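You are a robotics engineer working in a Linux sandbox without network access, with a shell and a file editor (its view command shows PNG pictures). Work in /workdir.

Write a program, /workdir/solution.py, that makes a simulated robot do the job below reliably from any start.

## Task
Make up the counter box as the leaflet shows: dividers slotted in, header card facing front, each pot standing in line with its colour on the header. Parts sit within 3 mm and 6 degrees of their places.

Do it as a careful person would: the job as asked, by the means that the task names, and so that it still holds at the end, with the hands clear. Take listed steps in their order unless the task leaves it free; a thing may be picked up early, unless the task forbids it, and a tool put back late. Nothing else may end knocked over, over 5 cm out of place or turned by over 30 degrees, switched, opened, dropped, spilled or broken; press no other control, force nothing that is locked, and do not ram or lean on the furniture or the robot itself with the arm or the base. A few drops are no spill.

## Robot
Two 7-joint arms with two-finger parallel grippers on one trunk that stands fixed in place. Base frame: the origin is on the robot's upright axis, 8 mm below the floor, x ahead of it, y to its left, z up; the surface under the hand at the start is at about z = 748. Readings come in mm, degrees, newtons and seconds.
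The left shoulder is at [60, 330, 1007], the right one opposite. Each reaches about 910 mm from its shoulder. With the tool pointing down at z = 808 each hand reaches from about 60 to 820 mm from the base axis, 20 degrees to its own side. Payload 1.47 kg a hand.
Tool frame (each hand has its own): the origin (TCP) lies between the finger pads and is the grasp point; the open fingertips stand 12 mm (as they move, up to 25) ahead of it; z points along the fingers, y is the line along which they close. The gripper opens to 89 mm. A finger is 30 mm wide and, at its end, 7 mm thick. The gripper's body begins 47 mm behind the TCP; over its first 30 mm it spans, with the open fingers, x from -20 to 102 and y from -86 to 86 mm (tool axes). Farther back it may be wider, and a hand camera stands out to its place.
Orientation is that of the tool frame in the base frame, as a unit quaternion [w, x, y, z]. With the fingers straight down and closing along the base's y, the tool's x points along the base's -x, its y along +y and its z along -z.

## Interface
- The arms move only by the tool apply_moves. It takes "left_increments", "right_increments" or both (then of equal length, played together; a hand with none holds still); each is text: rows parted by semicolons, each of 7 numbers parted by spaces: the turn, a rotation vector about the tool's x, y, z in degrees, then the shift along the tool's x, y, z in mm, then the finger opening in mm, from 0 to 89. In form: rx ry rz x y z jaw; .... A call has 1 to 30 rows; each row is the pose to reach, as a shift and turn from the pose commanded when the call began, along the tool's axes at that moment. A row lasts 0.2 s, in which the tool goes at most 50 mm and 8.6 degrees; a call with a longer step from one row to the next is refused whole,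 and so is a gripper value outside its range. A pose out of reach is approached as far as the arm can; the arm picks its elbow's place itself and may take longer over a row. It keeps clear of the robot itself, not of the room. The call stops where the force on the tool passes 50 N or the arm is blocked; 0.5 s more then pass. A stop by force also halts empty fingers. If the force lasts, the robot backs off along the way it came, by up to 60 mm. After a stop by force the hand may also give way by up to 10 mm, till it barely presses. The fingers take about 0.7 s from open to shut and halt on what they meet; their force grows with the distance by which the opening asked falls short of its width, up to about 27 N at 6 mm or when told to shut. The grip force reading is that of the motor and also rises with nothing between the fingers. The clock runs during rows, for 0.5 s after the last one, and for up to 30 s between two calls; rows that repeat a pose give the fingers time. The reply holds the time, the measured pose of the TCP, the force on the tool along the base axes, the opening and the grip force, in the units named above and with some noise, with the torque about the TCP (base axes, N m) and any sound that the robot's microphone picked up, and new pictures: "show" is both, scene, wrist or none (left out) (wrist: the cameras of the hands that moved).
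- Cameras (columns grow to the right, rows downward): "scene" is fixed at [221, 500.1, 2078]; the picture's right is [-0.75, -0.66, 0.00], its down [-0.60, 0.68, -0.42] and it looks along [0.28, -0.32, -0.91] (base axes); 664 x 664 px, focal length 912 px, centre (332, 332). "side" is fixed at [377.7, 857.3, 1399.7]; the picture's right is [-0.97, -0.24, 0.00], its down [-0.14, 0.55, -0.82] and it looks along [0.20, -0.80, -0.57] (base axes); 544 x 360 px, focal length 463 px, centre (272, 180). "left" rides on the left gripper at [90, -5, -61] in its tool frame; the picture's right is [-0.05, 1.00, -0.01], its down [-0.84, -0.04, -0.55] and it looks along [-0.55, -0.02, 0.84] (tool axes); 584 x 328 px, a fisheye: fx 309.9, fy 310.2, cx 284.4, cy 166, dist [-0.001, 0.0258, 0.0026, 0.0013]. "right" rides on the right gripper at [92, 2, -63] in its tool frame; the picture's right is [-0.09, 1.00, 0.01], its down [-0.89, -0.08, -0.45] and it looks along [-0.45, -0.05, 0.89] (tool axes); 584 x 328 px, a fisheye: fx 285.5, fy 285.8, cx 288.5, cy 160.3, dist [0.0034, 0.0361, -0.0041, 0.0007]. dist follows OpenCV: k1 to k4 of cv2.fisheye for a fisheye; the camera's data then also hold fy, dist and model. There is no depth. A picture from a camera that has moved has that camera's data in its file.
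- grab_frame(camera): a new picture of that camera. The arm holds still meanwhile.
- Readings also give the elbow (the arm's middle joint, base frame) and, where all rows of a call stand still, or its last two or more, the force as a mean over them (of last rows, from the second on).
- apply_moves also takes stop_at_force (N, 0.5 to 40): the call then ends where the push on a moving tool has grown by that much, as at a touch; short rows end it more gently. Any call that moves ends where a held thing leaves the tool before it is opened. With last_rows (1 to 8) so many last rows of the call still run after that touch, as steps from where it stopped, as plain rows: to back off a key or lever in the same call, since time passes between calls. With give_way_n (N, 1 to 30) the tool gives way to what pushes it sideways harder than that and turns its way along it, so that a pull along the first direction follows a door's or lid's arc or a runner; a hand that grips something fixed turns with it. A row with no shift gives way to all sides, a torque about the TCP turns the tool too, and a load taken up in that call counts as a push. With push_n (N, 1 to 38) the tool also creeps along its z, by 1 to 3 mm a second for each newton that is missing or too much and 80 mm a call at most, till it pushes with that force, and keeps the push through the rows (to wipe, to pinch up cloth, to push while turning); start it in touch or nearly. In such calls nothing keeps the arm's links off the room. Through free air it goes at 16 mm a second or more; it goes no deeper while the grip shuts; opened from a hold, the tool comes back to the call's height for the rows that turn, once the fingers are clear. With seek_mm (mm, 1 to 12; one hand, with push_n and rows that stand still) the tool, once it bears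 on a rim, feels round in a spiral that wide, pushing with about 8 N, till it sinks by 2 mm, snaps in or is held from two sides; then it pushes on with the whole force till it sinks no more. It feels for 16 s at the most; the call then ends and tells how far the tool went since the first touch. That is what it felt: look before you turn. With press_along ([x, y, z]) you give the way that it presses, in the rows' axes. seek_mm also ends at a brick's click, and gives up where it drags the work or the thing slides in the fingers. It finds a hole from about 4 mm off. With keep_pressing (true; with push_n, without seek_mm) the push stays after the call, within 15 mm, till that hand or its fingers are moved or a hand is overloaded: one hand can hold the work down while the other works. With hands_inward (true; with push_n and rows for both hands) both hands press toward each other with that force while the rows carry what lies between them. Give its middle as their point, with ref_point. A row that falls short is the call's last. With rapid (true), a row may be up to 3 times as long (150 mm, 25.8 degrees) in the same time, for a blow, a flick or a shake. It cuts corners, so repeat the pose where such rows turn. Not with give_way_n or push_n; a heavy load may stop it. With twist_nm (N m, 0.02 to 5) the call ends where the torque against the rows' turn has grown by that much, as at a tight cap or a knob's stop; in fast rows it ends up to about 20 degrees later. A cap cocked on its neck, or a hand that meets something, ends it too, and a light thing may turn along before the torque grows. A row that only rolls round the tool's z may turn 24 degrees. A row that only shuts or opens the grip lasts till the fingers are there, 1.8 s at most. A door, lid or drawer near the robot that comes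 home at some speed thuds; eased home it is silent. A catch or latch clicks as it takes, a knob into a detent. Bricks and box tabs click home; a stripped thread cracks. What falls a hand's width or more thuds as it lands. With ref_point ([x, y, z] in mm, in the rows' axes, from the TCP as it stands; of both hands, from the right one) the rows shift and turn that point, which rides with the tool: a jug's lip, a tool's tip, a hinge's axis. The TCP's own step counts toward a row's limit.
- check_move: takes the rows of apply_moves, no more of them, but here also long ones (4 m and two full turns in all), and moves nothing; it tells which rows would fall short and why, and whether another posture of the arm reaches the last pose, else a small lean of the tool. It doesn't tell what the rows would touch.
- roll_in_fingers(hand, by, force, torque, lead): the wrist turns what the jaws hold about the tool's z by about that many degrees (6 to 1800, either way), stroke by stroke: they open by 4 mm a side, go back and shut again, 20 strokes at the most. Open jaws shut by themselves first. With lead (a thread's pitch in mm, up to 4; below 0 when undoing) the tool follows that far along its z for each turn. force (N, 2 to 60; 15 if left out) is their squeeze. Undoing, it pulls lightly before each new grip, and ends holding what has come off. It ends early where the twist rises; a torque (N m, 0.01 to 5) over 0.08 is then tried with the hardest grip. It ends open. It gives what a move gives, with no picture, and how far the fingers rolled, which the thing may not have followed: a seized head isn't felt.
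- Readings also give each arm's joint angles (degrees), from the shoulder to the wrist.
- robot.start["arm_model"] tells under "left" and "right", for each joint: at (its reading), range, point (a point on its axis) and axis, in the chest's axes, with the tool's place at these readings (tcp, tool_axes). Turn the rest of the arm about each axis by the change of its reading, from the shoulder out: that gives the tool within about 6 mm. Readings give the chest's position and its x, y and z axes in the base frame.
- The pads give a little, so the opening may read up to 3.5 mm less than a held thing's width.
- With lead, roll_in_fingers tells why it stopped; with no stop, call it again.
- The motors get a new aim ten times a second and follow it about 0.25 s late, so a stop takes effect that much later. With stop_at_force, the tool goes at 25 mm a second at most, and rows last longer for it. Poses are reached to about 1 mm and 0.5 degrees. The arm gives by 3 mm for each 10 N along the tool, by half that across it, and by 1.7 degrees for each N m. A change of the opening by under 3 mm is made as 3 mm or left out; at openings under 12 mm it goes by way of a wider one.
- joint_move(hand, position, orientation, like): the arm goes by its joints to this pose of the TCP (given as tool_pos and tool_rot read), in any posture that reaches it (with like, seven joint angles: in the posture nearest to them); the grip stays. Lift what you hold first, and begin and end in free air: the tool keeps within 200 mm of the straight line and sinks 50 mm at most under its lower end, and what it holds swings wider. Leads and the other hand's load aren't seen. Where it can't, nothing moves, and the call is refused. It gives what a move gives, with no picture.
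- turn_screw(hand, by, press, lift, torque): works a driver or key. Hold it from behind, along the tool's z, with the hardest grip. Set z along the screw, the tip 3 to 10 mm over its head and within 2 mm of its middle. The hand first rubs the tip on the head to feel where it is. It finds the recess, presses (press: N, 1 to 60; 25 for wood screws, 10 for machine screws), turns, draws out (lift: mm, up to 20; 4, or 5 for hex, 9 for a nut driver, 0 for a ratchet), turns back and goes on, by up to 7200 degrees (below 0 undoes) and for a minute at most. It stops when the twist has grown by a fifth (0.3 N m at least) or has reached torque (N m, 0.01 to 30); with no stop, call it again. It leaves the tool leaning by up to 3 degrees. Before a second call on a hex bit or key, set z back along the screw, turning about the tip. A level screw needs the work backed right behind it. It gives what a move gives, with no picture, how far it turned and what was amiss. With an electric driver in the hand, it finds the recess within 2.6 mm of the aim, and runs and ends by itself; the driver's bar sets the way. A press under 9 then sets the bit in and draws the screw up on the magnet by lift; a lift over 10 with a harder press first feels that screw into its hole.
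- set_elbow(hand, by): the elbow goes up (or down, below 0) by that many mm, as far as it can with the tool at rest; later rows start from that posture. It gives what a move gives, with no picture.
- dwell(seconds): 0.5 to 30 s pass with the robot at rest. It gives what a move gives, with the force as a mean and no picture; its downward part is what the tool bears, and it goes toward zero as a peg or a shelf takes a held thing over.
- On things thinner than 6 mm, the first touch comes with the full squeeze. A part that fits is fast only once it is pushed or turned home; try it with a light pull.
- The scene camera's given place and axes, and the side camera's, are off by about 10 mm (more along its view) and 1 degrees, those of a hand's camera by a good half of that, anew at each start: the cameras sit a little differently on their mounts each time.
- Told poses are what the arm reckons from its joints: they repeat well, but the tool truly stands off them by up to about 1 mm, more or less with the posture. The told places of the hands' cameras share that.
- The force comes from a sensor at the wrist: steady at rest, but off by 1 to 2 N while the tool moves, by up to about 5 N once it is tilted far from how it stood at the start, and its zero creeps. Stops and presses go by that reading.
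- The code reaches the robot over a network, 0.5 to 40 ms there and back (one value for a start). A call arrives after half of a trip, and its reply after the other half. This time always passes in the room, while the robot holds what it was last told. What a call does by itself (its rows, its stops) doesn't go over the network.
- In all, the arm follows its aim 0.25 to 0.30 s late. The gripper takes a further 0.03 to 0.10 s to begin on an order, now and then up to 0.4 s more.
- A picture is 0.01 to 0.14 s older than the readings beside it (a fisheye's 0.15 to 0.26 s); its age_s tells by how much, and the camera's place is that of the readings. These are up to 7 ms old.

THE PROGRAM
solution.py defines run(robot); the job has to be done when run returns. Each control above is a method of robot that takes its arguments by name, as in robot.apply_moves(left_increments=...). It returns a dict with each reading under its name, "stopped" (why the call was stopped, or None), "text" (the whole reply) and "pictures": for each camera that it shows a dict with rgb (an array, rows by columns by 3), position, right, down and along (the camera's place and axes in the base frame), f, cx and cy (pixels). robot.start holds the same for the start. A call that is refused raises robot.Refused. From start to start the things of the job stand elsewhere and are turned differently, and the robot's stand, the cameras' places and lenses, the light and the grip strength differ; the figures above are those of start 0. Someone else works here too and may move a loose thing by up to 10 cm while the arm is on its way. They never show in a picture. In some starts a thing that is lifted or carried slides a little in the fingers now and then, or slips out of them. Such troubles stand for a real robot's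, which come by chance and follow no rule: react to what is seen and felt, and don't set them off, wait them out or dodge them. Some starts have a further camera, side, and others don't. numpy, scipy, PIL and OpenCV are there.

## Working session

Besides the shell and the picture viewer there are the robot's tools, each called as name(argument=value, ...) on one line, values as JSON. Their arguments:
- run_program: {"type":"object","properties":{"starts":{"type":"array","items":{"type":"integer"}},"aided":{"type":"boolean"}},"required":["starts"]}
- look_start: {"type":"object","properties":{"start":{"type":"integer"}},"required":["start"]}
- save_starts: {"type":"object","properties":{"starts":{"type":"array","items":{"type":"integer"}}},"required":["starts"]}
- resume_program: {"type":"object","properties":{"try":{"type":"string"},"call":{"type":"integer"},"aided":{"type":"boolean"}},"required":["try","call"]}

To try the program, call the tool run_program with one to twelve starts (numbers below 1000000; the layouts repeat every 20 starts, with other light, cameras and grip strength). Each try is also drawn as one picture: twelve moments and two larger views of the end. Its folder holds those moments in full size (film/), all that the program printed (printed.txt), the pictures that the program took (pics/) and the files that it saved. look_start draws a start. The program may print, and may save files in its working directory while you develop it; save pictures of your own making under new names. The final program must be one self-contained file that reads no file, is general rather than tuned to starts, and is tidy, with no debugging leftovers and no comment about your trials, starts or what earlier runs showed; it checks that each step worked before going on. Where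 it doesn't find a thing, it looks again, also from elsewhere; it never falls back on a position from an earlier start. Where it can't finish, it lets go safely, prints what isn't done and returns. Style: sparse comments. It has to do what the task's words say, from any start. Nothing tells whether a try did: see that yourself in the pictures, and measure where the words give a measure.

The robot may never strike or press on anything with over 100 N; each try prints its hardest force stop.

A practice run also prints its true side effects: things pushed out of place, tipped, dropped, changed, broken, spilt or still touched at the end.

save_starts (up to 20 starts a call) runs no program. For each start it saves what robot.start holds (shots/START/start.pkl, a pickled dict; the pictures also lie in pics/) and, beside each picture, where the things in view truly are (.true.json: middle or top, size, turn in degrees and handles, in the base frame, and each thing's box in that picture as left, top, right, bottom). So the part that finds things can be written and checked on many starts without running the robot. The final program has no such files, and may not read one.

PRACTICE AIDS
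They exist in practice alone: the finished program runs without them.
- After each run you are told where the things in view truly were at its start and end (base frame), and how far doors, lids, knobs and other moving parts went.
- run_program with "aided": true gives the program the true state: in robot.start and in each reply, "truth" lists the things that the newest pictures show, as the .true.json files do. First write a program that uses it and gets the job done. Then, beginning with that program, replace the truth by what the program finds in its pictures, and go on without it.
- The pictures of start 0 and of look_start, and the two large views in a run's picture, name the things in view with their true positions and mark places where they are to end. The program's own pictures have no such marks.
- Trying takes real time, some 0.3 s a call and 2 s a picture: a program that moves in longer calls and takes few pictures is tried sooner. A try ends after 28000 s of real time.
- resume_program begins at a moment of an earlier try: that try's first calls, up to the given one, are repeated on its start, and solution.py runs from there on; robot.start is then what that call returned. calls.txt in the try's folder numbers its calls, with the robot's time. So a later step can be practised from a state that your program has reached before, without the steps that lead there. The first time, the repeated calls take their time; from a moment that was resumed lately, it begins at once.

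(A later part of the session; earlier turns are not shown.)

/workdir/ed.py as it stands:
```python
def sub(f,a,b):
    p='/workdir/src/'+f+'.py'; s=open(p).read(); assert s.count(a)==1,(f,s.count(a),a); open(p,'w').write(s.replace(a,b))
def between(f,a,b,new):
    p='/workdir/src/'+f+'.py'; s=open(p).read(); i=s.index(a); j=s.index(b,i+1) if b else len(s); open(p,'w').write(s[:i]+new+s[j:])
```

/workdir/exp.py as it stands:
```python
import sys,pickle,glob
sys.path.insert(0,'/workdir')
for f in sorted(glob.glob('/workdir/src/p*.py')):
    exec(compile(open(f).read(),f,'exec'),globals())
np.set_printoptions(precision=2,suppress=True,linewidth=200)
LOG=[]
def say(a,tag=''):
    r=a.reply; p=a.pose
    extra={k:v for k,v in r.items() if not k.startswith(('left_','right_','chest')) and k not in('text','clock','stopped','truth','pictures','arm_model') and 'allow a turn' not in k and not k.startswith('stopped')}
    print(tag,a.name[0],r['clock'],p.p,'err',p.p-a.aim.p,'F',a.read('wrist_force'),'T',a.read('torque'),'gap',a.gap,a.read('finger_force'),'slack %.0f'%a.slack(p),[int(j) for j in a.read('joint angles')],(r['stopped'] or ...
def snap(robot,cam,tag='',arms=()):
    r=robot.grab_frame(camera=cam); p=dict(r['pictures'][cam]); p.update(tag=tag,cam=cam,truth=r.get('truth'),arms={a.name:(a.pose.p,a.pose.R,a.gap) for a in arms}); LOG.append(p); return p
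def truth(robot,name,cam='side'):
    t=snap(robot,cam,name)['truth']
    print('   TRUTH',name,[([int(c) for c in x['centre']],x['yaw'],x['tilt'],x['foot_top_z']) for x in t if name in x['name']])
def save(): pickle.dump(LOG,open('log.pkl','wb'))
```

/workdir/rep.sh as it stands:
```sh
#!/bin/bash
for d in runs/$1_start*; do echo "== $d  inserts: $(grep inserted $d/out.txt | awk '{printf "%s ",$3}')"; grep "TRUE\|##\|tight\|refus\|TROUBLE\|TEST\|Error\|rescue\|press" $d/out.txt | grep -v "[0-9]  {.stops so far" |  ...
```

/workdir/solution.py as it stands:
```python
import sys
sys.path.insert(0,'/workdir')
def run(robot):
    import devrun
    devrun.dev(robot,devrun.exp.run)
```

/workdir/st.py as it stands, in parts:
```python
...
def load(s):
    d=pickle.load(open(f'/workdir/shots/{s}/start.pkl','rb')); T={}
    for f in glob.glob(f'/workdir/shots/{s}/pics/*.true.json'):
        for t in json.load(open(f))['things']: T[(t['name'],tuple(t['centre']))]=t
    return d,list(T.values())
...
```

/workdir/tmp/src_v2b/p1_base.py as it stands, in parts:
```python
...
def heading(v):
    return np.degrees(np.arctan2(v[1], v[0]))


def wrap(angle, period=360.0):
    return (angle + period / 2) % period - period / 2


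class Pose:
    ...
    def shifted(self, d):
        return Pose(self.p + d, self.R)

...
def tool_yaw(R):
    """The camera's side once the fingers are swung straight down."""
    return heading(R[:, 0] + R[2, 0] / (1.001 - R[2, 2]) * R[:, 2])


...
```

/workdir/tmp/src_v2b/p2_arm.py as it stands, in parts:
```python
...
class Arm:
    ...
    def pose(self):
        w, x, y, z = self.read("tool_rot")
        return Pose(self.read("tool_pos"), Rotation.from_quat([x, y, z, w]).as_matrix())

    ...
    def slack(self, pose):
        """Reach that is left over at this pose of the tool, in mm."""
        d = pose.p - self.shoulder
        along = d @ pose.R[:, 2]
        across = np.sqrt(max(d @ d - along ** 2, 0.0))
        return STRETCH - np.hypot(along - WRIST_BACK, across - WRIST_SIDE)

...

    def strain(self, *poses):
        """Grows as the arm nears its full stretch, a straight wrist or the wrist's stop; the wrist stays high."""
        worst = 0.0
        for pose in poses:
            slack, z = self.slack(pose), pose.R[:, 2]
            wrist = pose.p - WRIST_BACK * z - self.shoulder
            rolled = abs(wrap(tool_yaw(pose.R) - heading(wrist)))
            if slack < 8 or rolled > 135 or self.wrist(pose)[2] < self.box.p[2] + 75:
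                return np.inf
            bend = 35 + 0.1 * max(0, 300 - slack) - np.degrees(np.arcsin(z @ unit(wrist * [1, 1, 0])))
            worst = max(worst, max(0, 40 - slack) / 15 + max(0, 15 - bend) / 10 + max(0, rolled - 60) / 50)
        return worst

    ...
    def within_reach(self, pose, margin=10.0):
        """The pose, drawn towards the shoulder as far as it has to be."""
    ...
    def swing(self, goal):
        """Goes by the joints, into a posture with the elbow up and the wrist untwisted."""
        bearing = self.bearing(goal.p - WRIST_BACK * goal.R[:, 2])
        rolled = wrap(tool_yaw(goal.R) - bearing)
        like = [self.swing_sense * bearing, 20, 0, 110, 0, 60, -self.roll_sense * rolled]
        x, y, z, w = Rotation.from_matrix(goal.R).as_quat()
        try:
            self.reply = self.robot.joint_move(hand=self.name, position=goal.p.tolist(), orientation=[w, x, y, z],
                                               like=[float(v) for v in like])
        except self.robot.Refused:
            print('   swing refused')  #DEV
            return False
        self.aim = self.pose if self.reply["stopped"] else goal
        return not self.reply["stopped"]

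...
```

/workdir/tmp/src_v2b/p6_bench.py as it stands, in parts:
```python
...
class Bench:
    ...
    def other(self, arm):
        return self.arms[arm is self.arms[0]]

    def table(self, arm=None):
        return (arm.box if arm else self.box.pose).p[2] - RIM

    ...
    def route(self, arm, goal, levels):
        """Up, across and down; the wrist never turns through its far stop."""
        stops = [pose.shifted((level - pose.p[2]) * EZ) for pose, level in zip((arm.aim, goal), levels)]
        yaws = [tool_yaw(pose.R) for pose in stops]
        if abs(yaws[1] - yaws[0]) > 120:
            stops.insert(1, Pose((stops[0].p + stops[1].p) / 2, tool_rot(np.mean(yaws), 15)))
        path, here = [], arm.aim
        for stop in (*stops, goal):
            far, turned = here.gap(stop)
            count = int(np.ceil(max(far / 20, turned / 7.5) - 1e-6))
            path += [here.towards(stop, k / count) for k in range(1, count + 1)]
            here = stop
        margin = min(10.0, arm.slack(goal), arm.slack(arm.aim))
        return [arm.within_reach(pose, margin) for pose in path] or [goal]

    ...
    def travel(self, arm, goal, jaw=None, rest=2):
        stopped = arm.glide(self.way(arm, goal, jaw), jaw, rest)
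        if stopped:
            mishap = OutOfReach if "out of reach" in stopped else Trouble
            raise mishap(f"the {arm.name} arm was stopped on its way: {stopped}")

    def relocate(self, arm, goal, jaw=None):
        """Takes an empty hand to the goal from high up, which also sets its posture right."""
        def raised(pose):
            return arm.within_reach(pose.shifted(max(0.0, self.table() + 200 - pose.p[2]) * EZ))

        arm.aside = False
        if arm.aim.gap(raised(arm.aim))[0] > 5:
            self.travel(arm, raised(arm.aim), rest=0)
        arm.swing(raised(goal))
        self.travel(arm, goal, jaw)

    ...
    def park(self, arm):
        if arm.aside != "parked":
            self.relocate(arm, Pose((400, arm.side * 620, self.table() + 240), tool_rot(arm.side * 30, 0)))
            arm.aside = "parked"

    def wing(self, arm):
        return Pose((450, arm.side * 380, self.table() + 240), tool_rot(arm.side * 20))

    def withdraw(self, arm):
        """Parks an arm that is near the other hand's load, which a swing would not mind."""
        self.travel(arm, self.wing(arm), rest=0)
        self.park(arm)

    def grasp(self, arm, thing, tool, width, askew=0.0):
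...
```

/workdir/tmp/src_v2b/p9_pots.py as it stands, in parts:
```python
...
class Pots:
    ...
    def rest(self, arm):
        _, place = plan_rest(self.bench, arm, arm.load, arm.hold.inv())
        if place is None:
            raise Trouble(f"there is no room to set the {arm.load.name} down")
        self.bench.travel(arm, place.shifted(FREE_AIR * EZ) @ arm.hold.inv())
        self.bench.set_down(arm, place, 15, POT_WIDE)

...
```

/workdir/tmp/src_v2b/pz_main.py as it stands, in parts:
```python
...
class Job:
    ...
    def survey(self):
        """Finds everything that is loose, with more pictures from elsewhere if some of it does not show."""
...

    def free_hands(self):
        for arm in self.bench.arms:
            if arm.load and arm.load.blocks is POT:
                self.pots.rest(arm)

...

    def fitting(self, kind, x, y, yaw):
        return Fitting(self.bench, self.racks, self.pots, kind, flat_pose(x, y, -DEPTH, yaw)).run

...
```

```bash
cd /workdir && python - <<'E'
from ed import *
sub('p2_arm','''    def strain(self, *poses):''','''    def angles(self, pose):
        """The way that the arm points, and how far the camera's side is rolled from that."""
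        bearing = self.bearing(pose.p - WRIST_BACK * pose.R[:, 2])
        return bearing, wrap(tool_yaw(pose.R) - bearing)

    def strain(self, *poses):''')
sub('p2_arm','''            slack, z = self.slack(pose), pose.R[:, 2]
            wrist = pose.p - WRIST_BACK * z - self.shoulder
            rolled = abs(wrap(tool_yaw(pose.R) - heading(wrist)))
''','''            slack, z, rolled = self.slack(pose), pose.R[:, 2], abs(self.angles(pose)[1])
            wrist = pose.p - WRIST_BACK * z - self.shoulder
''')
sub('p2_arm','''        bearing = self.bearing(goal.p - WRIST_BACK * goal.R[:, 2])
        rolled = wrap(tool_yaw(goal.R) - bearing)
''','''        bearing, rolled = self.angles(goal)
''')
sub('p6_bench','''        yaws = [tool_yaw(pose.R) for pose in stops]''','''        yaws = [sum(arm.angles(pose)) for pose in stops]''')
sub('p6_bench','''        """Takes an empty hand to the goal from high up, which also sets its posture right."""
        def raised(pose):
            return arm.within_reach(pose.shifted(max(0.0, self.table() + 200 - pose.p[2]) * EZ))
''','''        """Takes the hand to the goal from high up, which also sets the arm's posture right."""
        def raised(pose):
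            return arm.within_reach(pose.shifted(max(0.0, self.table() + (280 if arm.load else 200) - pose.p[2]) * EZ))
''')
between('pz_main','    def free_hands(self):','    def fitting(','''    def take_stock(self, step, mishap):
        bench = self.bench
        for arm in bench.arms:
            if arm.load and isinstance(mishap, OutOfReach):
                bench.withdraw(bench.other(arm))
                bench.relocate(arm, bench.wing(arm))
            if arm.load and arm.load.blocks is POT:
                self.pots.rest(arm)
        if step != self.survey and not any(arm.load for arm in bench.arms):
            self.survey()

    def persist(self, step, tries):
        """After a mishap, takes stock and has another go."""
        mishap = None
        for _ in range(tries):
            try:
                if mishap:
                    self.take_stock(step, mishap)
                return step()
            except (Trouble, ValueError) as trouble:
                import sys,traceback; print('TROUBLE',sys.exc_info()[1]); isinstance(sys.exc_info()[1],Trouble) or traceback.print_exc(file=sys.stdout)  #DEV
                mishap = trouble
        raise mishap

''')
E
python -c "import exp"; cat t8.py | head -40; ls tmp/*.py tmp/x1.json; cat tmp/wrap_x1.py; cat tmp/x1.json
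```

```text
from lg import *
B=pickle.load(open('tmp/boxes.pkl','rb'))
for s in range(20):
    d,T=load(s); b=Bench(FR(d)); box=b.box.pose=flat_pose(*B[s]); table=b.table()
    for a in b.arms: a.box=box
    for t in T:
        c=t['centre']; n=t['name']
        if 'pot' in n: b.things.append(Thing(n,flat_pose(c[0],c[1],table,0),POT,n.split()[0]))
        else:
            k=[k for k in(LONG,SHORT,HEADER) if k.name==n][0]
            b.things.append(Thing(n,flat_pose(c[0],c[1],table+6,t['yaw']+180*(k is HEADER)),[k.block],k))
    print(s,len(b.things)); t0=time.time()
    def do(card,seat):
        try: g=plan_card(b,card,seat)
        except Trouble as e: print('   !!!',e)
        card.pose=box@seat
    do([t for t in b.things if t.kind is LONG][0],flat_pose(0,0,-DEPTH,90))
    so=sys.stdout; sys.stdout=open('tmp/o.txt','w')
    for c,y in zip([t for t in b.things if t.kind is SHORT],LONG.notches[::-1]): do(c,flat_pose(0,y,-DEPTH,0))
    sys.stdout.close(); sys.stdout=so; print(open('tmp/o.txt').read().split('\n')[0], open('tmp/o.txt').read().count('!!!'))
    t1=time.time(); o=''; used={c:0 for c in HUES}
    for p in sorted([t for t in b.things if t.blocks is POT],key=lambda t:t.pose.p[0]):
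        k=list(HUES).index(p.kind); place=box(((1-2*used[p.kind])*ROW,(2-k)*PITCH,-DEPTH)); used[p.kind]+=1
        r=[plan_pot(b,a,p,place,POT_JAW)[0] for a in b.arms]; o+=f' {p.kind[:2]} {r[0]:.1f}/{r[1]:.1f}'; p.pose=Pose(place)
    print('  ',o); t2=time.time()
    do([t for t in b.things if t.kind is HEADER][0],flat_pose(CHANNEL,0,-DEPTH,90))
print(t1-t0,t2-t1,time.time()-t2)
tmp/chk.py
tmp/final.py
tmp/final_v1.py
tmp/final_v2.py
tmp/wrap_plain.py
tmp/wrap_x1.py
tmp/wrap_x2.py
tmp/wrap_x3.py
tmp/wrap_x4.py
tmp/x1.json
import sys
sys.path.insert(0,'/workdir')
def run(robot):
    import devrun,x1
    devrun.dev(robot,x1.main)
{"plan": {"long": [1], "header": [1], "far": 0.3, "push": 0}, "skip": []}
```

```bash
cd /workdir && python - <<'E'
from ed import *
sub('p6_bench','''        self.travel(arm, self.wing(arm), rest=0)
        self.park(arm)
''','''        if arm.aside != "parked":
            self.travel(arm, self.wing(arm), rest=0)
            self.park(arm)
''')
E
cat x1.py; cat tmp/wrap_x3.py; ls x*.py
```

```text
from devrun import *
import os,json
_glide=Arm.glide
PLAN={}; COUNT={}; rng=np.random.default_rng(0)
def glide(self,path,jaw=None,rest=0):
    """test rig: lets go of the load somewhere on the way"""
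    if not self.load or len(path)<6: return _glide(self,path,jaw,rest)
    k='pot' if self.load.blocks is POT else self.load.name.split()[0]; fresh=id(self.load) not in COUNT; COUNT[id(self.load)]=self.load; COUNT[k]=COUNT.get(k,0)+fresh
    if not fresh or COUNT[k] not in PLAN.get(k,()): return _glide(self,path,jaw,rest)
    thing,self.load=self.load,None; n=int(rng.integers(3,len(path)+1)) if rng.random()<PLAN.get('far',.5) else min(len(path),int(rng.integers(3,6)))
    rows=self.rows(path[1:n:2]+[path[n-1]]); self.play(rows[:-1]+[(rows[-1][0],self.width+14)]*2); self.set_jaw(0)
    print('TEST drop',thing.name,n,len(path)); thing.pose=self.pose@self.hold; raise Trouble("test drop")
Arm.glide=glide
def seed(robot):
    global rng
    rng=np.random.default_rng(zlib.crc32(robot.start['pictures']['scene']['rgb'].tobytes()))
def main(robot):
    seed(robot); job=Job(robot); cfg=json.load(open('/workdir/tmp/x1.json')); PLAN.update(cfg['plan'])
    steps=[s for s in job.steps() if not any(w in s[0] for w in cfg['skip'])]
    job.steps=lambda:steps; job.run()
_pp=exp.plan_pickup; FORCE=[None]
def pp(b,c,pose,*a):
    if FORCE[0] is None:
        FORCE[0]=1
        if rng.random()<PLAN.get('push',0): print('TEST force push'); return np.inf,None
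    return _pp(b,c,pose,*a)
exp.plan_pickup=pp
import sys
sys.path.insert(0,'/workdir')
def run(robot):
    import devrun,x3
    devrun.dev(robot,x3.main)
x1.py
x2.py
x3.py
x4.py
```

```bash
cd /workdir && echo '{"plan": {"pot": [1,3,6,9], "far": 0.5, "push": 0}, "skip": []}' > tmp/x1.json && cp tmp/wrap_x1.py solution.py
```

```text
(no output)
```

run_program(starts=[310,311,312,313,314,315,316,317], aided=true)

```text
start 310: the program ran to its end; ended at 1044 s after 727 calls; force stops 0; side effects: none; picture: runs/036_start310/film.png
truly, at the start (base frame, mm): long divider middle [739.0, -147.0, 773.0], turned 78.0 degrees; short divider middle [703.0, -343.0, 773.0], turned -178.0 degrees; short divider middle [704.0, -379.0, 773.0], turned -178.0 degrees; short divider middle [705.0, -415.0, 773.0], turned -178.0 degrees; short divider middle [706.0, -451.0, 773.0], turned -178.0 degrees; header card middle [838.0, 69.0, 816.0], turned -90.0 degrees; red bolt pot middle [684.0, 167.0, 777.0], turned -99.0 degrees; red bolt pot middle [612.0, -341.0, 777.0], turned -80.0 degrees; gold bolt pot middle [460.0, -322.0, 777.0], turned -74.0 degrees; gold bolt pot middle [527.0, 116.0, 777.0], turned -9.0 degrees; green bolt pot middle [510.0, 36.0, 777.0], turned -77.0 degrees; green bolt pot middle [752.0, 127.0, 777.0], turned 96.0 degrees; blue bolt pot middle [609.0, -411.0, 777.0], turned 110.0 degrees; blue bolt pot middle [623.0, 90.0, 777.0], turned 136.0 degrees; purple bolt pot middle [760.0, 58.0, 777.0], turned 175.0 degrees; purple bolt pot middle [535.0, -394.0, 777.0], turned -145.0 degrees
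truly, at the end (base frame, mm): long divider middle [614.0, -138.0, 774.0], turned 81.0 degrees; short divider middle [627.0, -59.0, 774.0], turned 170.0 degrees; short divider middle [618.0, -111.0, 774.0], turned 171.0 degrees; short divider middle [609.0, -164.0, 774.0], turned 171.0 degrees; short divider middle [601.0, -216.0, 774.0], turned 170.0 degrees; header card middle [673.0, -148.0, 817.0], turned -100.0 degrees; red bolt pot middle [657.0, -37.0, 784.0], turned -84.0 degrees; red bolt pot middle [605.0, -28.0, 784.0], turned 36.0 degrees; gold bolt pot middle [648.0, -91.0, 784.0], turned -91.0 degrees; gold bolt pot middle [596.0, -81.0, 784.0], turned -29.0 degrees; green bolt pot middle [588.0, -133.0, 784.0], turned 7.0 degrees; green bolt pot middle [640.0, -142.0, 784.0], turned 21.0 degrees; blue bolt pot middle [632.0, -195.0, 784.0], turned 109.0 degrees; blue bolt pot middle [579.0, -186.0, 784.0], turned 121.0 degrees; purple bolt pot middle [570.0, -239.0, 784.0], turned -171.0 degrees; purple bolt pot middle [623.0, -247.0, 784.0], turned -100.0 degrees
END ok GOOD long 0.6 short 0.5 head 0.8 pot 1.6 pots 10

start 311: the program ran to its end; ended at 1504 s after 1030 calls; force stops 0; side effects: none; picture: runs/036_start311/film.png
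truly, at the start (base frame, mm): long divider middle [772.0, 7.0, 762.0], turned 70.0 degrees; short divider middle [727.0, -222.0, 762.0], turned -169.0 degrees; short divider middle [734.0, -257.0, 762.0], turned -169.0 degrees; short divider middle [741.0, -293.0, 762.0], turned -169.0 degrees; short divider middle [748.0, -328.0, 762.0], turned -169.0 degrees; header card middle [880.0, 147.0, 805.0], turned -84.0 degrees; red bolt pot middle [686.0, 257.0, 766.0], turned -90.0 degrees; red bolt pot middle [638.0, -212.0, 766.0], turned -63.0 degrees; gold bolt pot middle [448.0, -195.0, 766.0], turned -43.0 degrees; gold bolt pot middle [484.0, 203.0, 766.0], turned 17.0 degrees; green bolt pot middle [605.0, 211.0, 766.0], turned 111.0 degrees; green bolt pot middle [740.0, 266.0, 766.0], turned 94.0 degrees; blue bolt pot middle [620.0, -310.0, 766.0], turned 141.0 degrees; blue bolt pot middle [656.0, 200.0, 766.0], turned 169.0 degrees; purple bolt pot middle [746.0, 209.0, 766.0], turned -163.0 degrees; purple bolt pot middle [546.0, -315.0, 766.0], turned -107.0 degrees
truly, at the end (base frame, mm): long divider middle [631.0, -18.0, 763.0], turned 85.0 degrees; short divider middle [638.0, 61.0, 763.0], turned 175.0 degrees; short divider middle [633.0, 8.0, 763.0], turned 175.0 degrees; short divider middle [628.0, -44.0, 763.0], turned 175.0 degrees; short divider middle [624.0, -98.0, 763.0], turned 175.0 degrees; header card middle [691.0, -23.0, 806.0], turned -95.0 degrees; red bolt pot middle [666.0, 85.0, 773.0], turned -29.0 degrees; red bolt pot middle [614.0, 90.0, 773.0], turned -79.0 degrees; gold bolt pot middle [608.0, 37.0, 773.0], turned -99.0 degrees; gold bolt pot middle [662.0, 33.0, 773.0], turned 18.0 degrees; green bolt pot middle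 [659.0, -20.0, 773.0], turned 141.0 degrees; green bolt pot middle [606.0, -16.0, 773.0], turned 139.0 degrees; blue bolt pot middle [654.0, -73.0, 773.0], turned -130.0 degrees; blue bolt pot middle [600.0, -68.0, 773.0], turned -103.0 degrees; purple bolt pot middle [596.0, -122.0, 773.0], turned 49.0 degrees; purple bolt pot middle [649.0, -127.0, 773.0], turned -32.0 degrees
END ok GOOD long 0.4 short 0.8 head 0.9/1deg pot 1.9 pots 10

start 312: the program ran to its end; ended at 896 s after 623 calls; force stops 0; side effects: none; picture: runs/036_start312/film.png
truly, at the start (base frame, mm): long divider middle [712.0, -23.0, 771.0], turned 82.0 degrees; short divider middle [735.0, -200.0, 771.0], turned -172.0 degrees; short divider middle [740.0, -235.0, 771.0], turned -172.0 degrees; short divider middle [745.0, -271.0, 771.0], turned -172.0 degrees; short divider middle [750.0, -307.0, 771.0], turned -172.0 degrees; header card middle [775.0, 196.0, 814.0], turned -67.0 degrees; red bolt pot middle [599.0, 262.0, 775.0], turned -90.0 degrees; red bolt pot middle [621.0, -209.0, 775.0], turned -42.0 degrees; gold bolt pot middle [476.0, -154.0, 775.0], turned -26.0 degrees; gold bolt pot middle [430.0, 163.0, 775.0], turned 25.0 degrees; green bolt pot middle [443.0, 66.0, 775.0], turned 93.0 degrees; green bolt pot middle [674.0, 280.0, 775.0], turned 122.0 degrees; blue bolt pot middle [627.0, -295.0, 775.0], turned 132.0 degrees; blue bolt pot middle [613.0, 202.0, 775.0], turned -176.0 degrees; purple bolt pot middle [675.0, 217.0, 775.0], turned -153.0 degrees; purple bolt pot middle [486.0, -248.0, 775.0], turned -136.0 degrees
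truly, at the end (base frame, mm): long divider middle [593.0, -14.0, 772.0], turned 92.0 degrees; short divider middle [591.0, 66.0, 772.0], turned -178.0 degrees; short divider middle [592.0, 13.0, 772.0], turned -178.0 degrees; short divider middle [593.0, -40.0, 772.0], turned -178.0 degrees; short divider middle [595.0, -93.0, 772.0], turned -178.0 degrees; header card middle [775.0, 196.0, 814.0], turned -67.0 degrees; red bolt pot middle [563.0, 91.0, 782.0], turned -139.0 degrees; red bolt pot middle [617.0, 93.0, 782.0], turned 18.0 degrees; gold bolt pot middle [618.0, 40.0, 782.0], turned -86.0 degrees; gold bolt pot middle [566.0, 38.0, 782.0], turned 26.0 degrees; green bolt pot middle [620.0, -13.0, 782.0], turned 90.0 degrees; green bolt pot middle [567.0, -15.0, 782.0], turned 122.0 degrees; blue bolt pot middle [621.0, -66.0, 782.0], turned -167.0 degrees; blue bolt pot middle [563.0, 215.0, 765.0], turned -111.0 degrees; purple bolt pot middle [648.0, 245.0, 765.0], turned -123.0 degrees; purple bolt pot middle [524.0, -266.0, 764.0], turned 92.0 degrees
END ok BAD long 0.6 short 0.4 head 241.3/2deg pot 365.2/89deg pots 10

start 313: the program ran to its end; ended at 1057 s after 741 calls; force stops 0; side effects: none; picture: runs/036_start313/film.png
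truly, at the start (base frame, mm): long divider middle [754.0, -152.0, 765.0], turned 93.0 degrees; short divider middle [727.0, -391.0, 765.0], turned 173.0 degrees; short divider middle [723.0, -426.0, 765.0], turned 173.0 degrees; short divider middle [718.0, -462.0, 765.0], turned 173.0 degrees; short divider middle [714.0, -498.0, 765.0], turned 173.0 degrees; header card middle [887.0, 28.0, 809.0], turned -100.0 degrees; red bolt pot middle [678.0, 170.0, 769.0], turned -176.0 degrees; red bolt pot middle [618.0, -349.0, 769.0], turned -61.0 degrees; gold bolt pot middle [472.0, -301.0, 769.0], turned -37.0 degrees; gold bolt pot middle [497.0, 42.0, 769.0], turned 50.0 degrees; green bolt pot middle [592.0, 107.0, 769.0], turned 77.0 degrees; green bolt pot middle [810.0, 129.0, 769.0], turned 127.0 degrees; blue bolt pot middle [611.0, -436.0, 769.0], turned 168.0 degrees; blue bolt pot middle [662.0, 108.0, 769.0], turned -174.0 degrees; purple bolt pot middle [745.0, 64.0, 769.0], turned -176.0 degrees; purple bolt pot middle [547.0, -414.0, 769.0], turned -152.0 degrees
truly, at the end (base frame, mm): long divider middle [623.0, -130.0, 766.0], turned 82.0 degrees; short divider middle [634.0, -52.0, 766.0], turned 172.0 degrees; short divider middle [627.0, -103.0, 766.0], turned 172.0 degrees; short divider middle [619.0, -157.0, 766.0], turned 172.0 degrees; short divider middle [613.0, -209.0, 766.0], turned 172.0 degrees; header card middle [684.0, -138.0, 810.0], turned -98.0 degrees; red bolt pot middle [612.0, -21.0, 776.0], turned 159.0 degrees; red bolt pot middle [664.0, -29.0, 776.0], turned -46.0 degrees; gold bolt pot middle [605.0, -74.0, 776.0], turned -7.0 degrees; gold bolt pot middle [657.0, -81.0, 776.0], turned -24.0 degrees; green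 bolt pot middle [649.0, -133.0, 776.0], turned 135.0 degrees; green bolt pot middle [597.0, -126.0, 776.0], turned 78.0 degrees; blue bolt pot middle [643.0, -187.0, 776.0], turned -148.0 degrees; blue bolt pot middle [589.0, -179.0, 776.0], turned 156.0 degrees; purple bolt pot middle [635.0, -238.0, 776.0], turned -147.0 degrees; purple bolt pot middle [583.0, -232.0, 776.0], turned 76.0 degrees
END ok GOOD long 0.4 short 1.0 head 1.4 pot 1.0 pots 10

start 314: the program ran to its end; ended at 1139 s after 792 calls; force stops 0; side effects: none; picture: runs/036_start314/film.png
truly, at the start (base frame, mm): long divider middle [776.0, -254.0, 770.0], turned 91.0 degrees; short divider middle [729.0, -451.0, 770.0], turned 158.0 degrees; short divider middle [715.0, -484.0, 770.0], turned 158.0 degrees; short divider middle [702.0, -518.0, 770.0], turned 158.0 degrees; short divider middle [688.0, -551.0, 770.0], turned 158.0 degrees; header card middle [871.0, -54.0, 814.0], turned -100.0 degrees; red bolt pot middle [711.0, 99.0, 774.0], turned -71.0 degrees; red bolt pot middle [609.0, -401.0, 774.0], turned -60.0 degrees; gold bolt pot middle [477.0, -348.0, 774.0], turned -36.0 degrees; gold bolt pot middle [646.0, 61.0, 774.0], turned 15.0 degrees; green bolt pot middle [557.0, -17.0, 774.0], turned -26.0 degrees; green bolt pot middle [781.0, 42.0, 774.0], turned 118.0 degrees; blue bolt pot middle [611.0, -492.0, 774.0], turned 117.0 degrees; blue bolt pot middle [682.0, 18.0, 774.0], turned 52.0 degrees; purple bolt pot middle [751.0, -23.0, 774.0], turned 130.0 degrees; purple bolt pot middle [470.0, -484.0, 774.0], turned -174.0 degrees
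truly, at the end (base frame, mm): long divider middle [627.0, -206.0, 771.0], turned 78.0 degrees; short divider middle [642.0, -127.0, 771.0], turned 168.0 degrees; short divider middle [631.0, -180.0, 771.0], turned 168.0 degrees; short divider middle [621.0, -232.0, 771.0], turned 168.0 degrees; short divider middle [611.0, -284.0, 771.0], turned 168.0 degrees; header card middle [686.0, -217.0, 815.0], turned -102.0 degrees; red bolt pot middle [622.0, -95.0, 781.0], turned -66.0 degrees; red bolt pot middle [675.0, -106.0, 781.0], turned 171.0 degrees; gold bolt pot middle [665.0, -159.0, 781.0], turned 8.0 degrees; gold bolt pot middle [612.0, -148.0, 781.0], turned 16.0 degrees; green bolt pot middle [653.0, -211.0, 781.0], turned -25.0 degrees; green bolt pot middle [601.0, -201.0, 781.0], turned 118.0 degrees; blue bolt pot middle [591.0, -253.0, 781.0], turned 103.0 degrees; blue bolt pot middle [642.0, -263.0, 781.0], turned 97.0 degrees; purple bolt pot middle [632.0, -315.0, 781.0], turned 174.0 degrees; purple bolt pot middle [579.0, -304.0, 781.0], turned -38.0 degrees
END ok GOOD long 0.8 short 0.8 head 1.1 pot 2.5 pots 10

start 315: the program ran to its end; ended at 1068 s after 759 calls; force stops 0; side effects: none; picture: runs/036_start315/film.png
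truly, at the start (base frame, mm): long divider middle [739.0, -31.0, 769.0], turned 85.0 degrees; short divider middle [746.0, -227.0, 769.0], turned 177.0 degrees; short divider middle [744.0, -262.0, 769.0], turned 177.0 degrees; short divider middle [742.0, -298.0, 769.0], turned 177.0 degrees; short divider middle [740.0, -334.0, 769.0], turned 177.0 degrees; header card middle [845.0, 159.0, 812.0], turned -95.0 degrees; red bolt pot middle [662.0, 254.0, 773.0], turned -110.0 degrees; red bolt pot middle [631.0, -222.0, 773.0], turned 113.0 degrees; gold bolt pot middle [473.0, -211.0, 773.0], turned -15.0 degrees; gold bolt pot middle [585.0, 260.0, 773.0], turned 12.0 degrees; green bolt pot middle [514.0, 115.0, 773.0], turned 55.0 degrees; green bolt pot middle [759.0, 299.0, 773.0], turned 89.0 degrees; blue bolt pot middle [625.0, -312.0, 773.0], turned -54.0 degrees; blue bolt pot middle [558.0, 211.0, 773.0], turned 174.0 degrees; purple bolt pot middle [738.0, 171.0, 773.0], turned -168.0 degrees; purple bolt pot middle [554.0, -245.0, 773.0], turned -145.0 degrees
truly, at the end (base frame, mm): long divider middle [624.0, -23.0, 770.0], turned 87.0 degrees; short divider middle [629.0, 56.0, 770.0], turned 177.0 degrees; short divider middle [625.0, 4.0, 770.0], turned 177.0 degrees; short divider middle [622.0, -49.0, 770.0], turned 177.0 degrees; short divider middle [619.0, -102.0, 770.0], turned 177.0 degrees; header card middle [683.0, -27.0, 813.0], turned -93.0 degrees; red bolt pot middle [657.0, 82.0, 780.0], turned -50.0 degrees; red bolt pot middle [604.0, 85.0, 780.0], turned -163.0 degrees; gold bolt pot middle [654.0, 27.0, 780.0], turned -16.0 degrees; gold bolt pot middle [600.0, 31.0, 780.0], turned -33.0 degrees; green bolt pot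 middle [651.0, -25.0, 780.0], turned 115.0 degrees; green bolt pot middle [598.0, -23.0, 780.0], turned 90.0 degrees; blue bolt pot middle [595.0, -75.0, 780.0], turned -43.0 degrees; blue bolt pot middle [647.0, -79.0, 780.0], turned -29.0 degrees; purple bolt pot middle [592.0, -128.0, 780.0], turned -168.0 degrees; purple bolt pot middle [644.0, -130.0, 780.0], turned -174.0 degrees
END ok GOOD long 0.4 short 0.7 head 0.9/1deg pot 2.0 pots 10

start 316: the program ran to its end; ended at 1146 s after 788 calls; force stops 0; side effects: none; picture: runs/036_start316/film.png
truly, at the start (base frame, mm): long divider middle [754.0, -114.0, 766.0], turned 80.0 degrees; short divider middle [737.0, -349.0, 766.0], turned 166.0 degrees; short divider middle [728.0, -383.0, 766.0], turned 166.0 degrees; short divider middle [719.0, -418.0, 766.0], turned 166.0 degrees; short divider middle [711.0, -453.0, 766.0], turned 166.0 degrees; header card middle [821.0, 109.0, 809.0], turned -94.0 degrees; red bolt pot middle [682.0, 155.0, 770.0], turned -87.0 degrees; red bolt pot middle [610.0, -312.0, 770.0], turned -47.0 degrees; gold bolt pot middle [555.0, -305.0, 770.0], turned -24.0 degrees; gold bolt pot middle [499.0, 49.0, 770.0], turned 6.0 degrees; green bolt pot middle [468.0, 1.0, 770.0], turned -8.0 degrees; green bolt pot middle [708.0, 229.0, 770.0], turned 32.0 degrees; blue bolt pot middle [614.0, -402.0, 770.0], turned 94.0 degrees; blue bolt pot middle [618.0, 115.0, 770.0], turned 171.0 degrees; purple bolt pot middle [732.0, 95.0, 770.0], turned -178.0 degrees; purple bolt pot middle [432.0, -360.0, 770.0], turned -140.0 degrees
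truly, at the end (base frame, mm): long divider middle [620.0, -104.0, 767.0], turned 84.0 degrees; short divider middle [629.0, -25.0, 767.0], turned 174.0 degrees; short divider middle [622.0, -78.0, 767.0], turned 174.0 degrees; short divider middle [617.0, -130.0, 767.0], turned 174.0 degrees; short divider middle [611.0, -183.0, 767.0], turned 174.0 degrees; header card middle [680.0, -110.0, 810.0], turned -96.0 degrees; red bolt pot middle [657.0, -3.0, 777.0], turned -56.0 degrees; red bolt pot middle [606.0, 4.0, 777.0], turned -77.0 degrees; gold bolt pot middle [654.0, -55.0, 777.0], turned 36.0 degrees; gold bolt pot middle [599.0, -48.0, 777.0], turned -88.0 degrees; green bolt pot middle [645.0, -108.0, 777.0], turned -70.0 degrees; green bolt pot middle [594.0, -101.0, 777.0], turned -176.0 degrees; blue bolt pot middle [587.0, -154.0, 777.0], turned -105.0 degrees; blue bolt pot middle [641.0, -160.0, 777.0], turned 157.0 degrees; purple bolt pot middle [635.0, -212.0, 777.0], turned 123.0 degrees; purple bolt pot middle [581.0, -207.0, 777.0], turned -21.0 degrees
END ok GOOD long 0.2 short 0.8 head 1.1 pot 2.1 pots 10

start 317: the program ran to its end; ended at 1144 s after 800 calls; force stops 0; side effects: none; picture: runs/036_start317/film.png
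truly, at the start (base frame, mm): long divider middle [761.0, -14.0, 764.0], turned 86.0 degrees; short divider middle [773.0, -246.0, 764.0], turned 152.0 degrees; short divider middle [756.0, -278.0, 764.0], turned 152.0 degrees; short divider middle [739.0, -310.0, 764.0], turned 152.0 degrees; short divider middle [722.0, -342.0, 764.0], turned 152.0 degrees; header card middle [824.0, 161.0, 808.0], turned -88.0 degrees; red bolt pot middle [680.0, 276.0, 768.0], turned -16.0 degrees; red bolt pot middle [657.0, -199.0, 768.0], turned -46.0 degrees; gold bolt pot middle [501.0, -227.0, 768.0], turned -16.0 degrees; gold bolt pot middle [538.0, 313.0, 768.0], turned 5.0 degrees; green bolt pot middle [546.0, 229.0, 768.0], turned 50.0 degrees; green bolt pot middle [771.0, 297.0, 768.0], turned -43.0 degrees; blue bolt pot middle [648.0, -286.0, 768.0], turned 145.0 degrees; blue bolt pot middle [628.0, 207.0, 768.0], turned 133.0 degrees; purple bolt pot middle [724.0, 226.0, 768.0], turned -157.0 degrees; purple bolt pot middle [556.0, -231.0, 768.0], turned -141.0 degrees
truly, at the end (base frame, mm): long divider middle [641.0, 1.0, 765.0], turned 87.0 degrees; short divider middle [646.0, 80.0, 765.0], turned 177.0 degrees; short divider middle [643.0, 27.0, 765.0], turned 177.0 degrees; short divider middle [640.0, -25.0, 765.0], turned 177.0 degrees; short divider middle [636.0, -79.0, 765.0], turned 177.0 degrees; header card middle [702.0, -3.0, 809.0], turned -93.0 degrees; red bolt pot middle [674.0, 105.0, 775.0], turned -171.0 degrees; red bolt pot middle [622.0, 109.0, 775.0], turned -47.0 degrees; gold bolt pot middle [618.0, 55.0, 775.0], turned -18.0 degrees; gold bolt pot middle [671.0, 53.0, 775.0], turned 110.0 degrees; green bolt pot middle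 [669.0, 0.0, 775.0], turned -10.0 degrees; green bolt pot middle [615.0, 3.0, 775.0], turned -28.0 degrees; blue bolt pot middle [611.0, -50.0, 775.0], turned 15.0 degrees; blue bolt pot middle [664.0, -54.0, 775.0], turned 134.0 degrees; purple bolt pot middle [663.0, -107.0, 775.0], turned 143.0 degrees; purple bolt pot middle [609.0, -103.0, 775.0], turned -70.0 degrees
END ok GOOD long 0.4 short 0.8 head 1.0 pot 1.9 pots 10
```

```bash
cd /workdir; ./rep.sh 036 110 | grep -v "TRUE hold\|test drop\|pressed" | cut -c1-110 | awk '/^==/{p=($2 ~ /31[12]/)} p||/TROUBLE|##/' | head -90; tail -30 runs/036_start312/out.txt | cut -c1-200
```

```text
## call 593 843.7  {'right hand out of reach, approached as far as the arm can': "row 2 (row 2:
== runs/036_start311  inserts: 0.8 0.6 -0.1 1.0 0.4 -0.3 
TEST drop blue pot 13 17
TRUE new red [ 638. -225.  766.] yaw -64.0 tilt 0 [737.0, 795.0] in box [  24. -205.  -19.]
TRUE new blue [ 637. -185.  799.] yaw 143.0 tilt 48 [759.0, 838.0] in box [  20. -165.   14.]
TEST drop gold pot 3 19
TRUE new gold [ 439. -152.  755.] yaw 10.0 tilt 89 [728.0, 782.0] in box [-181. -150.  -30.]
TEST drop blue pot 5 18
TRUE new blue [641. 245. 755.] yaw -165.0 tilt 89 [729.0, 782.0] in box [-14. 264. -30.]
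swing refused
TEST drop purple pot 5 23
TRUE new blue [632. 243. 755.] yaw -167.0 tilt 89 [728.0, 782.0] in box [-23. 261. -30.]
TRUE new purple [700. 228. 755.] yaw -114.0 tilt 89 [728.0, 783.0] in box [ 46. 252. -30.]
rescue plan blue pot [ 638. -185.  796.] axis [-0.09 -0.7   0.71] right 0.9 slant -30 jaw 58 tips [ 4. -2. 
pic 159 rescue r call 687 t 1010.8 [-9, 42, 20, 78, 7, 70, -54]
TRUE new blue [502.  -5. 766.] yaw 172.0 tilt 0 [737.0, 795.0] in box [-131.    2.  -19.]
rescue plan purple pot [701. 227. 754.] axis [-0.94  0.34  0.06] left 7.1 slant -90 jaw 58 tips [ 9. -0. 30
pic 166 rescue l call 738 t 1083.3 [12, 47, -2, 71, -1, 63, -9]
TRUE new purple [504.  -6. 755.] yaw -91.0 tilt 89 [728.0, 783.0] in box [-129.    2.  -30.]
rescue plan purple pot [505.  -6. 755.] axis [-1.    0.01  0.04] left 3.4 slant 60 jaw 58 tips [ 8.  0. 26.
pic 170 rescue l call 773 t 1138.6 [63, 19, -24, 130, -43, 12, -97]
TRUE new purple [498. -57. 766.] yaw 50.0 tilt 0 [737.0, 795.0] in box [-130.  -50.  -19.]
rescue plan blue pot [632. 243. 754.] axis [-0.27  0.95  0.14] left 3.2 slant 60 jaw 58 tips [ 8.  0. 38.] 
pic 177 rescue l call 824 t 1212.7 [-14, 26, 15, 113, 23, 35, 85]
rescue plan gold pot [ 440. -153.  755.] axis [-0.23  0.97  0.12] right 1.9 slant 60 jaw 58 tips [ 8.  0. 2
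pic 184 rescue r call 877 t 1293.4 [43, 12, -6, 130, -26, 49, -45]
TRUE new gold [453.  -5. 766.] yaw -54.0 tilt 0 [737.0, 795.0] in box [-179.   -2.  -19.]
TROUBLE not all pots are in the box
== runs/036_start312  inserts: -0.5 0.2 3.0 -0.9 0.4 
TEST drop green pot 4 14
TRUE new green [445.  69. 775.] yaw 94.0 tilt 0 [746.0, 804.0] in box [-145.   88.  -20.]
TRUE new green [494.  19. 775.] yaw 90.0 tilt 0 [746.0, 804.0] in box [-98.  37. -20.]
TROUBLE the green pot is not where it was
TEST drop purple pot 9 14
TRUE new purple [ 507. -244.  775.] yaw 64.0 tilt 180 [746.0, 804.0] in box [ -93. -227.  -20.]
TEST drop blue pot 4 18
TRUE new blue [563. 215. 765.] yaw -111.0 tilt 89 [741.0, 788.0] in box [-22. 230. -30.]
TEST drop purple pot 5 21
TRUE new red [593. 266. 775.] yaw -94.0 tilt 0 [746.0, 804.0] in box [  9. 280. -20.]
TRUE new purple [648. 245. 765.] yaw -123.0 tilt 89 [741.0, 788.0] in box [ 63. 258. -30.]
rescue plan purple pot [ 506. -245.  775.] axis [ 0. -0. -1.] right 9.4 slant -135 jaw 58 tips [ 5.  3. 36.
pic 127 rescue r call 576 t 831.5 [-10, 3, 36, 149, -92, 37, 138]
TROUBLE the purple pot met something on its way down
## call 272 383.8 row 1 (left hand): the arm was blocked (arm near the robot's body)
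## call 553 778.8  {'right hand out of reach, approached as far as the arm can': 'row 2 (row 2:
## call 577 822.2 row 6 (left hand): the arm was blocked (arm near the robot's body)
TROUBLE the gold pot is not where it was
   pic 126 views_round r call 572 t 816.2 [23, 10, -50, 142, 74, 70, -146]
      upturned [ 506. -245.  804.] 0.4
   rescue plan purple pot [ 506. -245.  775.] axis [ 0. -0. -1.] right 9.4 slant -135 jaw 58 tips [ 5.  3. 36.] z [ 0.61 -0.35 -0.71] rest 2.6
   pic 127 rescue r call 576 t 831.5 [-10, 3, 36, 149, -92, 37, 138]
      upturned [ 506. -245.  804.] 0.43
TROUBLE the purple pot met something on its way down
TROUBLE the purple pot met something on its way down
TROUBLE the purple pot met something on its way down
TROUBLE the purple pot met something on its way down
TROUBLE the purple pot met something on its way down
Traceback (most recent call last):
  File "/workdir/src/pz_main.py", line 77, in run
    self.persist(*steps[0][1:])
    ~~~~~~~~~~~~^^^^^^^^^^^^^^^
  File "/workdir/src/pz_main.py", line 50, in persist
    raise mishap
  File "/workdir/src/pz_main.py", line 45, in persist
    self.take_stock(step, mishap)
    ~~~~~~~~~~~~~~~^^^^^^^^^^^^^^
  File "/workdir/src/pz_main.py", line 35, in take_stock
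    self.pots.rest(arm)
    ~~~~~~~~~~~~~~^^^^^
  File "/workdir/src/p9_pots.py", line 169, in rest
    self.bench.set_down(arm, place, 15, POT_WIDE)
    ~~~~~~~~~~~~~~~~~~~^^^^^^^^^^^^^^^^^^^^^^^^^^
  File "/workdir/src/p6_bench.py", line 148, in set_down
    raise Trouble(f"the {arm.load.name} met something on its way down")
exp.Trouble: the purple pot met something on its way down
Stopped: the purple pot met something on its way down. Not done: the pots, the header card, the last check of the pots.
END ok BAD long 0.6 short 0.4 head 241.3/2deg pot 365.2/89deg pots 10
```

```bash
cd /workdir && grep -B4 -A3 "## call.*\(blocked\|out of reach\)" runs/036_start31*/out.txt | cut -c14-290; tail -32 runs/036_start312/calls.txt | head -14; ls runs/036_start312/film
```

```text
t310/out.txt-      match green 3 [(-1246, -0.3), (1988, 0.91)] [454.  37. 766.] 86
t310/out.txt-   rescue plan green pot [454.  37. 766.] axis [-0.8   0.59  0.07] right 2.5 slant 60 jaw 58 tips [ 8.  0. 26.] z [ 0.38 -0.22 -0.9 ] rest 0.4
t310/out.txt-   pic 121 rescue r call 578 t 817.8 [67, 22, -14, 116, -30, 42, -65]
t310/out.txt-   lowered -1.6 r t 840.8 F [-0.1, 0.0, 0.8] gap 37.1 slack 293 [126, 74, -58, 132, 52, -4, 44] stopped in row 7 (right hand): the force on the tool changed by as muc
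t310/out.txt:   ## call 593 apply_moves 843.7  {'right hand out of reach, approached as far as the arm can': "row 2 (row 2: the arm would meet the robot's body; short by 8.0 mm and 0.0 degrees)"}
t310/out.txt-  pot right green pot [-26.5   0. ]
t310/out.txt-   pic 122 take r call 597 t 850.5 [37, 16, 7, 118, -13, 38, 49]
t310/out.txt-   TRUE new green bolt pot [461.  40. 777.] yaw 67.0 tilt 0 [748.0, 806.0] in box [-180.  150.  -20.]

t313/out.txt-      match green 3 [(1869, 0.55), (2924, 0.92)] [ 641. -138.  790.] 45
t313/out.txt-   rescue plan green pot [ 641. -138.  790.] axis [-0.08 -0.7   0.71] left 2.0 slant 60 jaw 58 tips [ 7. -2. 47.] z [ 0.11 -0.27 -0.96] rest 0.7
t313/out.txt-   pic 56 rescue l call 257 t 360.8 [29, 51, 12, 63, -1, 51, -54]
t313/out.txt-   lowered -1.2 l t 381.4 F [0.8, 0.1, 0.6] gap 37.4 slack 258 [119, 71, -64, 129, 15, -5, 72] stopped in row 6 (left hand): the force on the tool changed by as much
t313/out.txt:   ## call 272 apply_moves 383.8 stopped in row 1 (left hand): the arm was blocked (arm near the robot's body); the commanded pose is now the measured one {}
t313/out.txt-  pot left red pot [ 26.5 106. ]
t313/out.txt-   pic 57 take l call 276 t 391.0 [24, 34, -8, 92, -4, 48, 58]
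t313/out.txt-   TRUE new green bolt pot [501. -63. 769.] yaw 150.0 tilt 0 [740.0, 798.0] in box [-129.   49.  -20.]

t316/out.txt-   pic 114 put r call 546 t 765.9 [46, 16, -20, 122, -12, 26, 44]
t316/out.txt-      lock right (103, array([-0.8 , -0.49, -0.53]), array([ 0.03,  0.07, -0.02]))
t316/out.txt-      placed green pot [-0.51  0.39  0.  ]
t316/out.txt-   pic 115 views_round r call 550 t 771.1 [26, -4, 22, 159, -56, 71, 154]
t316/out.txt:   ## call 553 apply_moves 778.8  {'right hand out of reach, approached as far as the arm can': 'row 2 (row 2: joint 4 at its end (1 is at the shoulder); short by 6.0 mm and 0.0 degrees)'}
t316/out.txt-   pic 116 views_round r call 554 t 778.8 [31, -105, -71, 181, -89, 78, 35]
t316/out.txt-   pic 117 views_round r call 558 t 785.5 [-17, 5, -42, 149, 57, 77, -156]
t316/out.txt-      match purple 3 [(-1402, -0.34), (1702, 0.82)] [ 382. -370.  761.] 89
t316/out.txt-   rescue plan purple pot [ 382. -370.  761.] axis [-0.99 -0.14  0.01] left 5.8 slant 60 jaw 58 tips [ 1.  0. 30.] z [ 0.52 -0.2  -0.83] rest 1.2
t316/out.txt-   pic 118 rescue l call 564 t 798.5 [83, 53, -16, 73, -25, 36, -72]
t316/out.txt:   ## call 577 apply_moves 822.2 stopped in row 6 (left hand): the arm was blocked (arm near the robot's body); the commanded pose is now the measured one {}
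t316/out.txt-   lowered -1.1 l t 822.2 F [-0.5, 1.3, 0.9] gap 37.2 slack 238 [119, 70, -66, 124, -10, 0, 97] stopped in row 6 (left hand): the arm was blocked (arm near the robot'
t316/out.txt-  pot left purple pot [ -26.5 -106. ]
t316/out.txt-   pic 119 take l call 583 t 831.0 [53, 23, -6, 109, -12, 35, 50]
592 855.7 s apply_moves
593 858.5 s apply_moves
594 859.3 s apply_moves
595 860.1 s apply_moves
596 860.9 s apply_moves
597 861.7 s apply_moves
598 862.7 s apply_moves
599 863.5 s apply_moves
600 864.9 s apply_moves
601 867.7 s apply_moves
602 868.5 s apply_moves
603 869.2 s apply_moves
604 870.0 s apply_moves
605 871.0 s apply_moves
00_0s.png
01_35s.png
02_69s.png
03_113s.png
04_161s.png
05_227s.png
06_284s.png
07_394s.png
08_547s.png
09_687s.png
10_808s.png
11_896s.png
```

```bash
cd /workdir && grep -h "## call.*blocked" runs/0[23]*/out.txt | cut -c1-160 | head -20; grep -l "## call.*blocked" runs/0*/out.txt | wc -l; ls runs | wc -l
```

```text
   ## call 272 apply_moves 383.8 stopped in row 1 (left hand): the arm was blocked (arm near the robot's body); the commanded pose is now the measured one {}
   ## call 577 apply_moves 822.2 stopped in row 6 (left hand): the arm was blocked (arm near the robot's body); the commanded pose is now the measured one {}
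3
144
```

```bash
cd /workdir && cat st.py | head -30; python - <<'E'
from st import *
d,T=load(0)
m=d['arm_model']['left']
for k in m: print(k,m[k])
E
ls *.py | tr '\n' ' '; grep -l "def fk\|def ik" *.py
```

```text
from exp import *
import json
def load(s):
    d=pickle.load(open(f'/workdir/shots/{s}/start.pkl','rb')); T={}
    for f in glob.glob(f'/workdir/shots/{s}/pics/*.true.json'):
        for t in json.load(open(f))['things']: T[(t['name'],tuple(t['centre']))]=t
    return d,list(T.values())
if __name__=='__main__':
    S={}
    for s in range(20):
        d,T=load(s)
        for cam,p in d['pictures'].items():
            v=View(p)
            def add(k,X):
                uv=v.project(np.array([X],float))
                if v.inside(uv)[0]:
                    S.setdefault(k,[]).append([v.sample(i,uv,cv2.INTER_NEAREST)[0] for i in (v.hue,v.sat,v.value)])
            for t in T:
                c=np.array(t['centre'])
                if cam in('left','right'):
                  if 'pot' in t['name']: add(t['name'],c+[0,0,29])
                  if 'long' in t['name']:
                    e=turn(t['yaw']*EZ)
                    add('long',c+e@[110,0,5]); add('rack',c+e@[0,12,-7]); add('floor',c+[-120,0,-19]); add('table',c+[-280,0,-25])
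                  if 'head' in t['name']:
                    e=turn(t['yaw']*EZ); add('black',c+e@[0,0,-25])
                    for k in range(5): add(f'patch{k}',c+e@[53*(k-2),0,20])
    for k,v in S.items():
        v=np.array(v); v[:,0]=(v[:,0]+30)%360-30
        print(k,len(v),*[np.percentile(v[:,i],[5,20,50,80,95]).round(2) for i in range(3)])
at [39.81, -14.3, -13.99, 118.21, -3.54, 75.69, -152.91]
range [[-175.0, 175.0], [-116.0, 118.0], [-175.0, 175.0], [-3.0, 181.0], [-175.0, 175.0], [-95.0, 178.0], [-175.0, 175.0]]
point [[60.0, 330.0, 0.0], [60.0, 330.0, 0.0], [4.4, 376.3, 283.9], [50.4, 354.5, 296.5], [365.1, 198.8, 286.9], [365.1, 198.8, 286.9], [432.7, 164.2, 190.0]]
axis [[0.0, 0.0, -1.0], [0.6402, 0.7682, 0.0], [0.1898, -0.1582, -0.969], [0.4413, 0.8954, -0.0597], [-0.8626, 0.4416, 0.2468], [0.4557, 0.8901, 0.0001], [-0.0004, 0.0, 1.0]]
slides [False, False, False, False, False, False, False]
tcp [432.8, 164.2, 40.2]
tool_axes [[-1.0, 0.0004, -0.0004], [0.0004, 1.0, 0.0], [0.0004, 0.0, -1.0]]
build.py dev.py devrun.py ed.py exp.py fit0.py fit1.py g.py g2.py lg.py mont.py score.py solution.py st.py t1.py t10.py t11.py t12.py t13.py t14.py t15.py t16.py t17.py t18.py t19.py t2.py t20.py t21.py t22.py t23.py t24.py t25.py t26.py t27.py t28.py t29.py t3.py t30.py t31.py t32.py t33.py t34.py t35.py t36.py t37.py t38.py t39.py t4.py t40.py t41.py t42.py t43.py t44.py t45.py t46.py t47.py t48.py t49.py t5.py t50.py t51.py t6.py t7.py t8.py t9.py v.py x1.py x2.py x3.py x4.py 
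```

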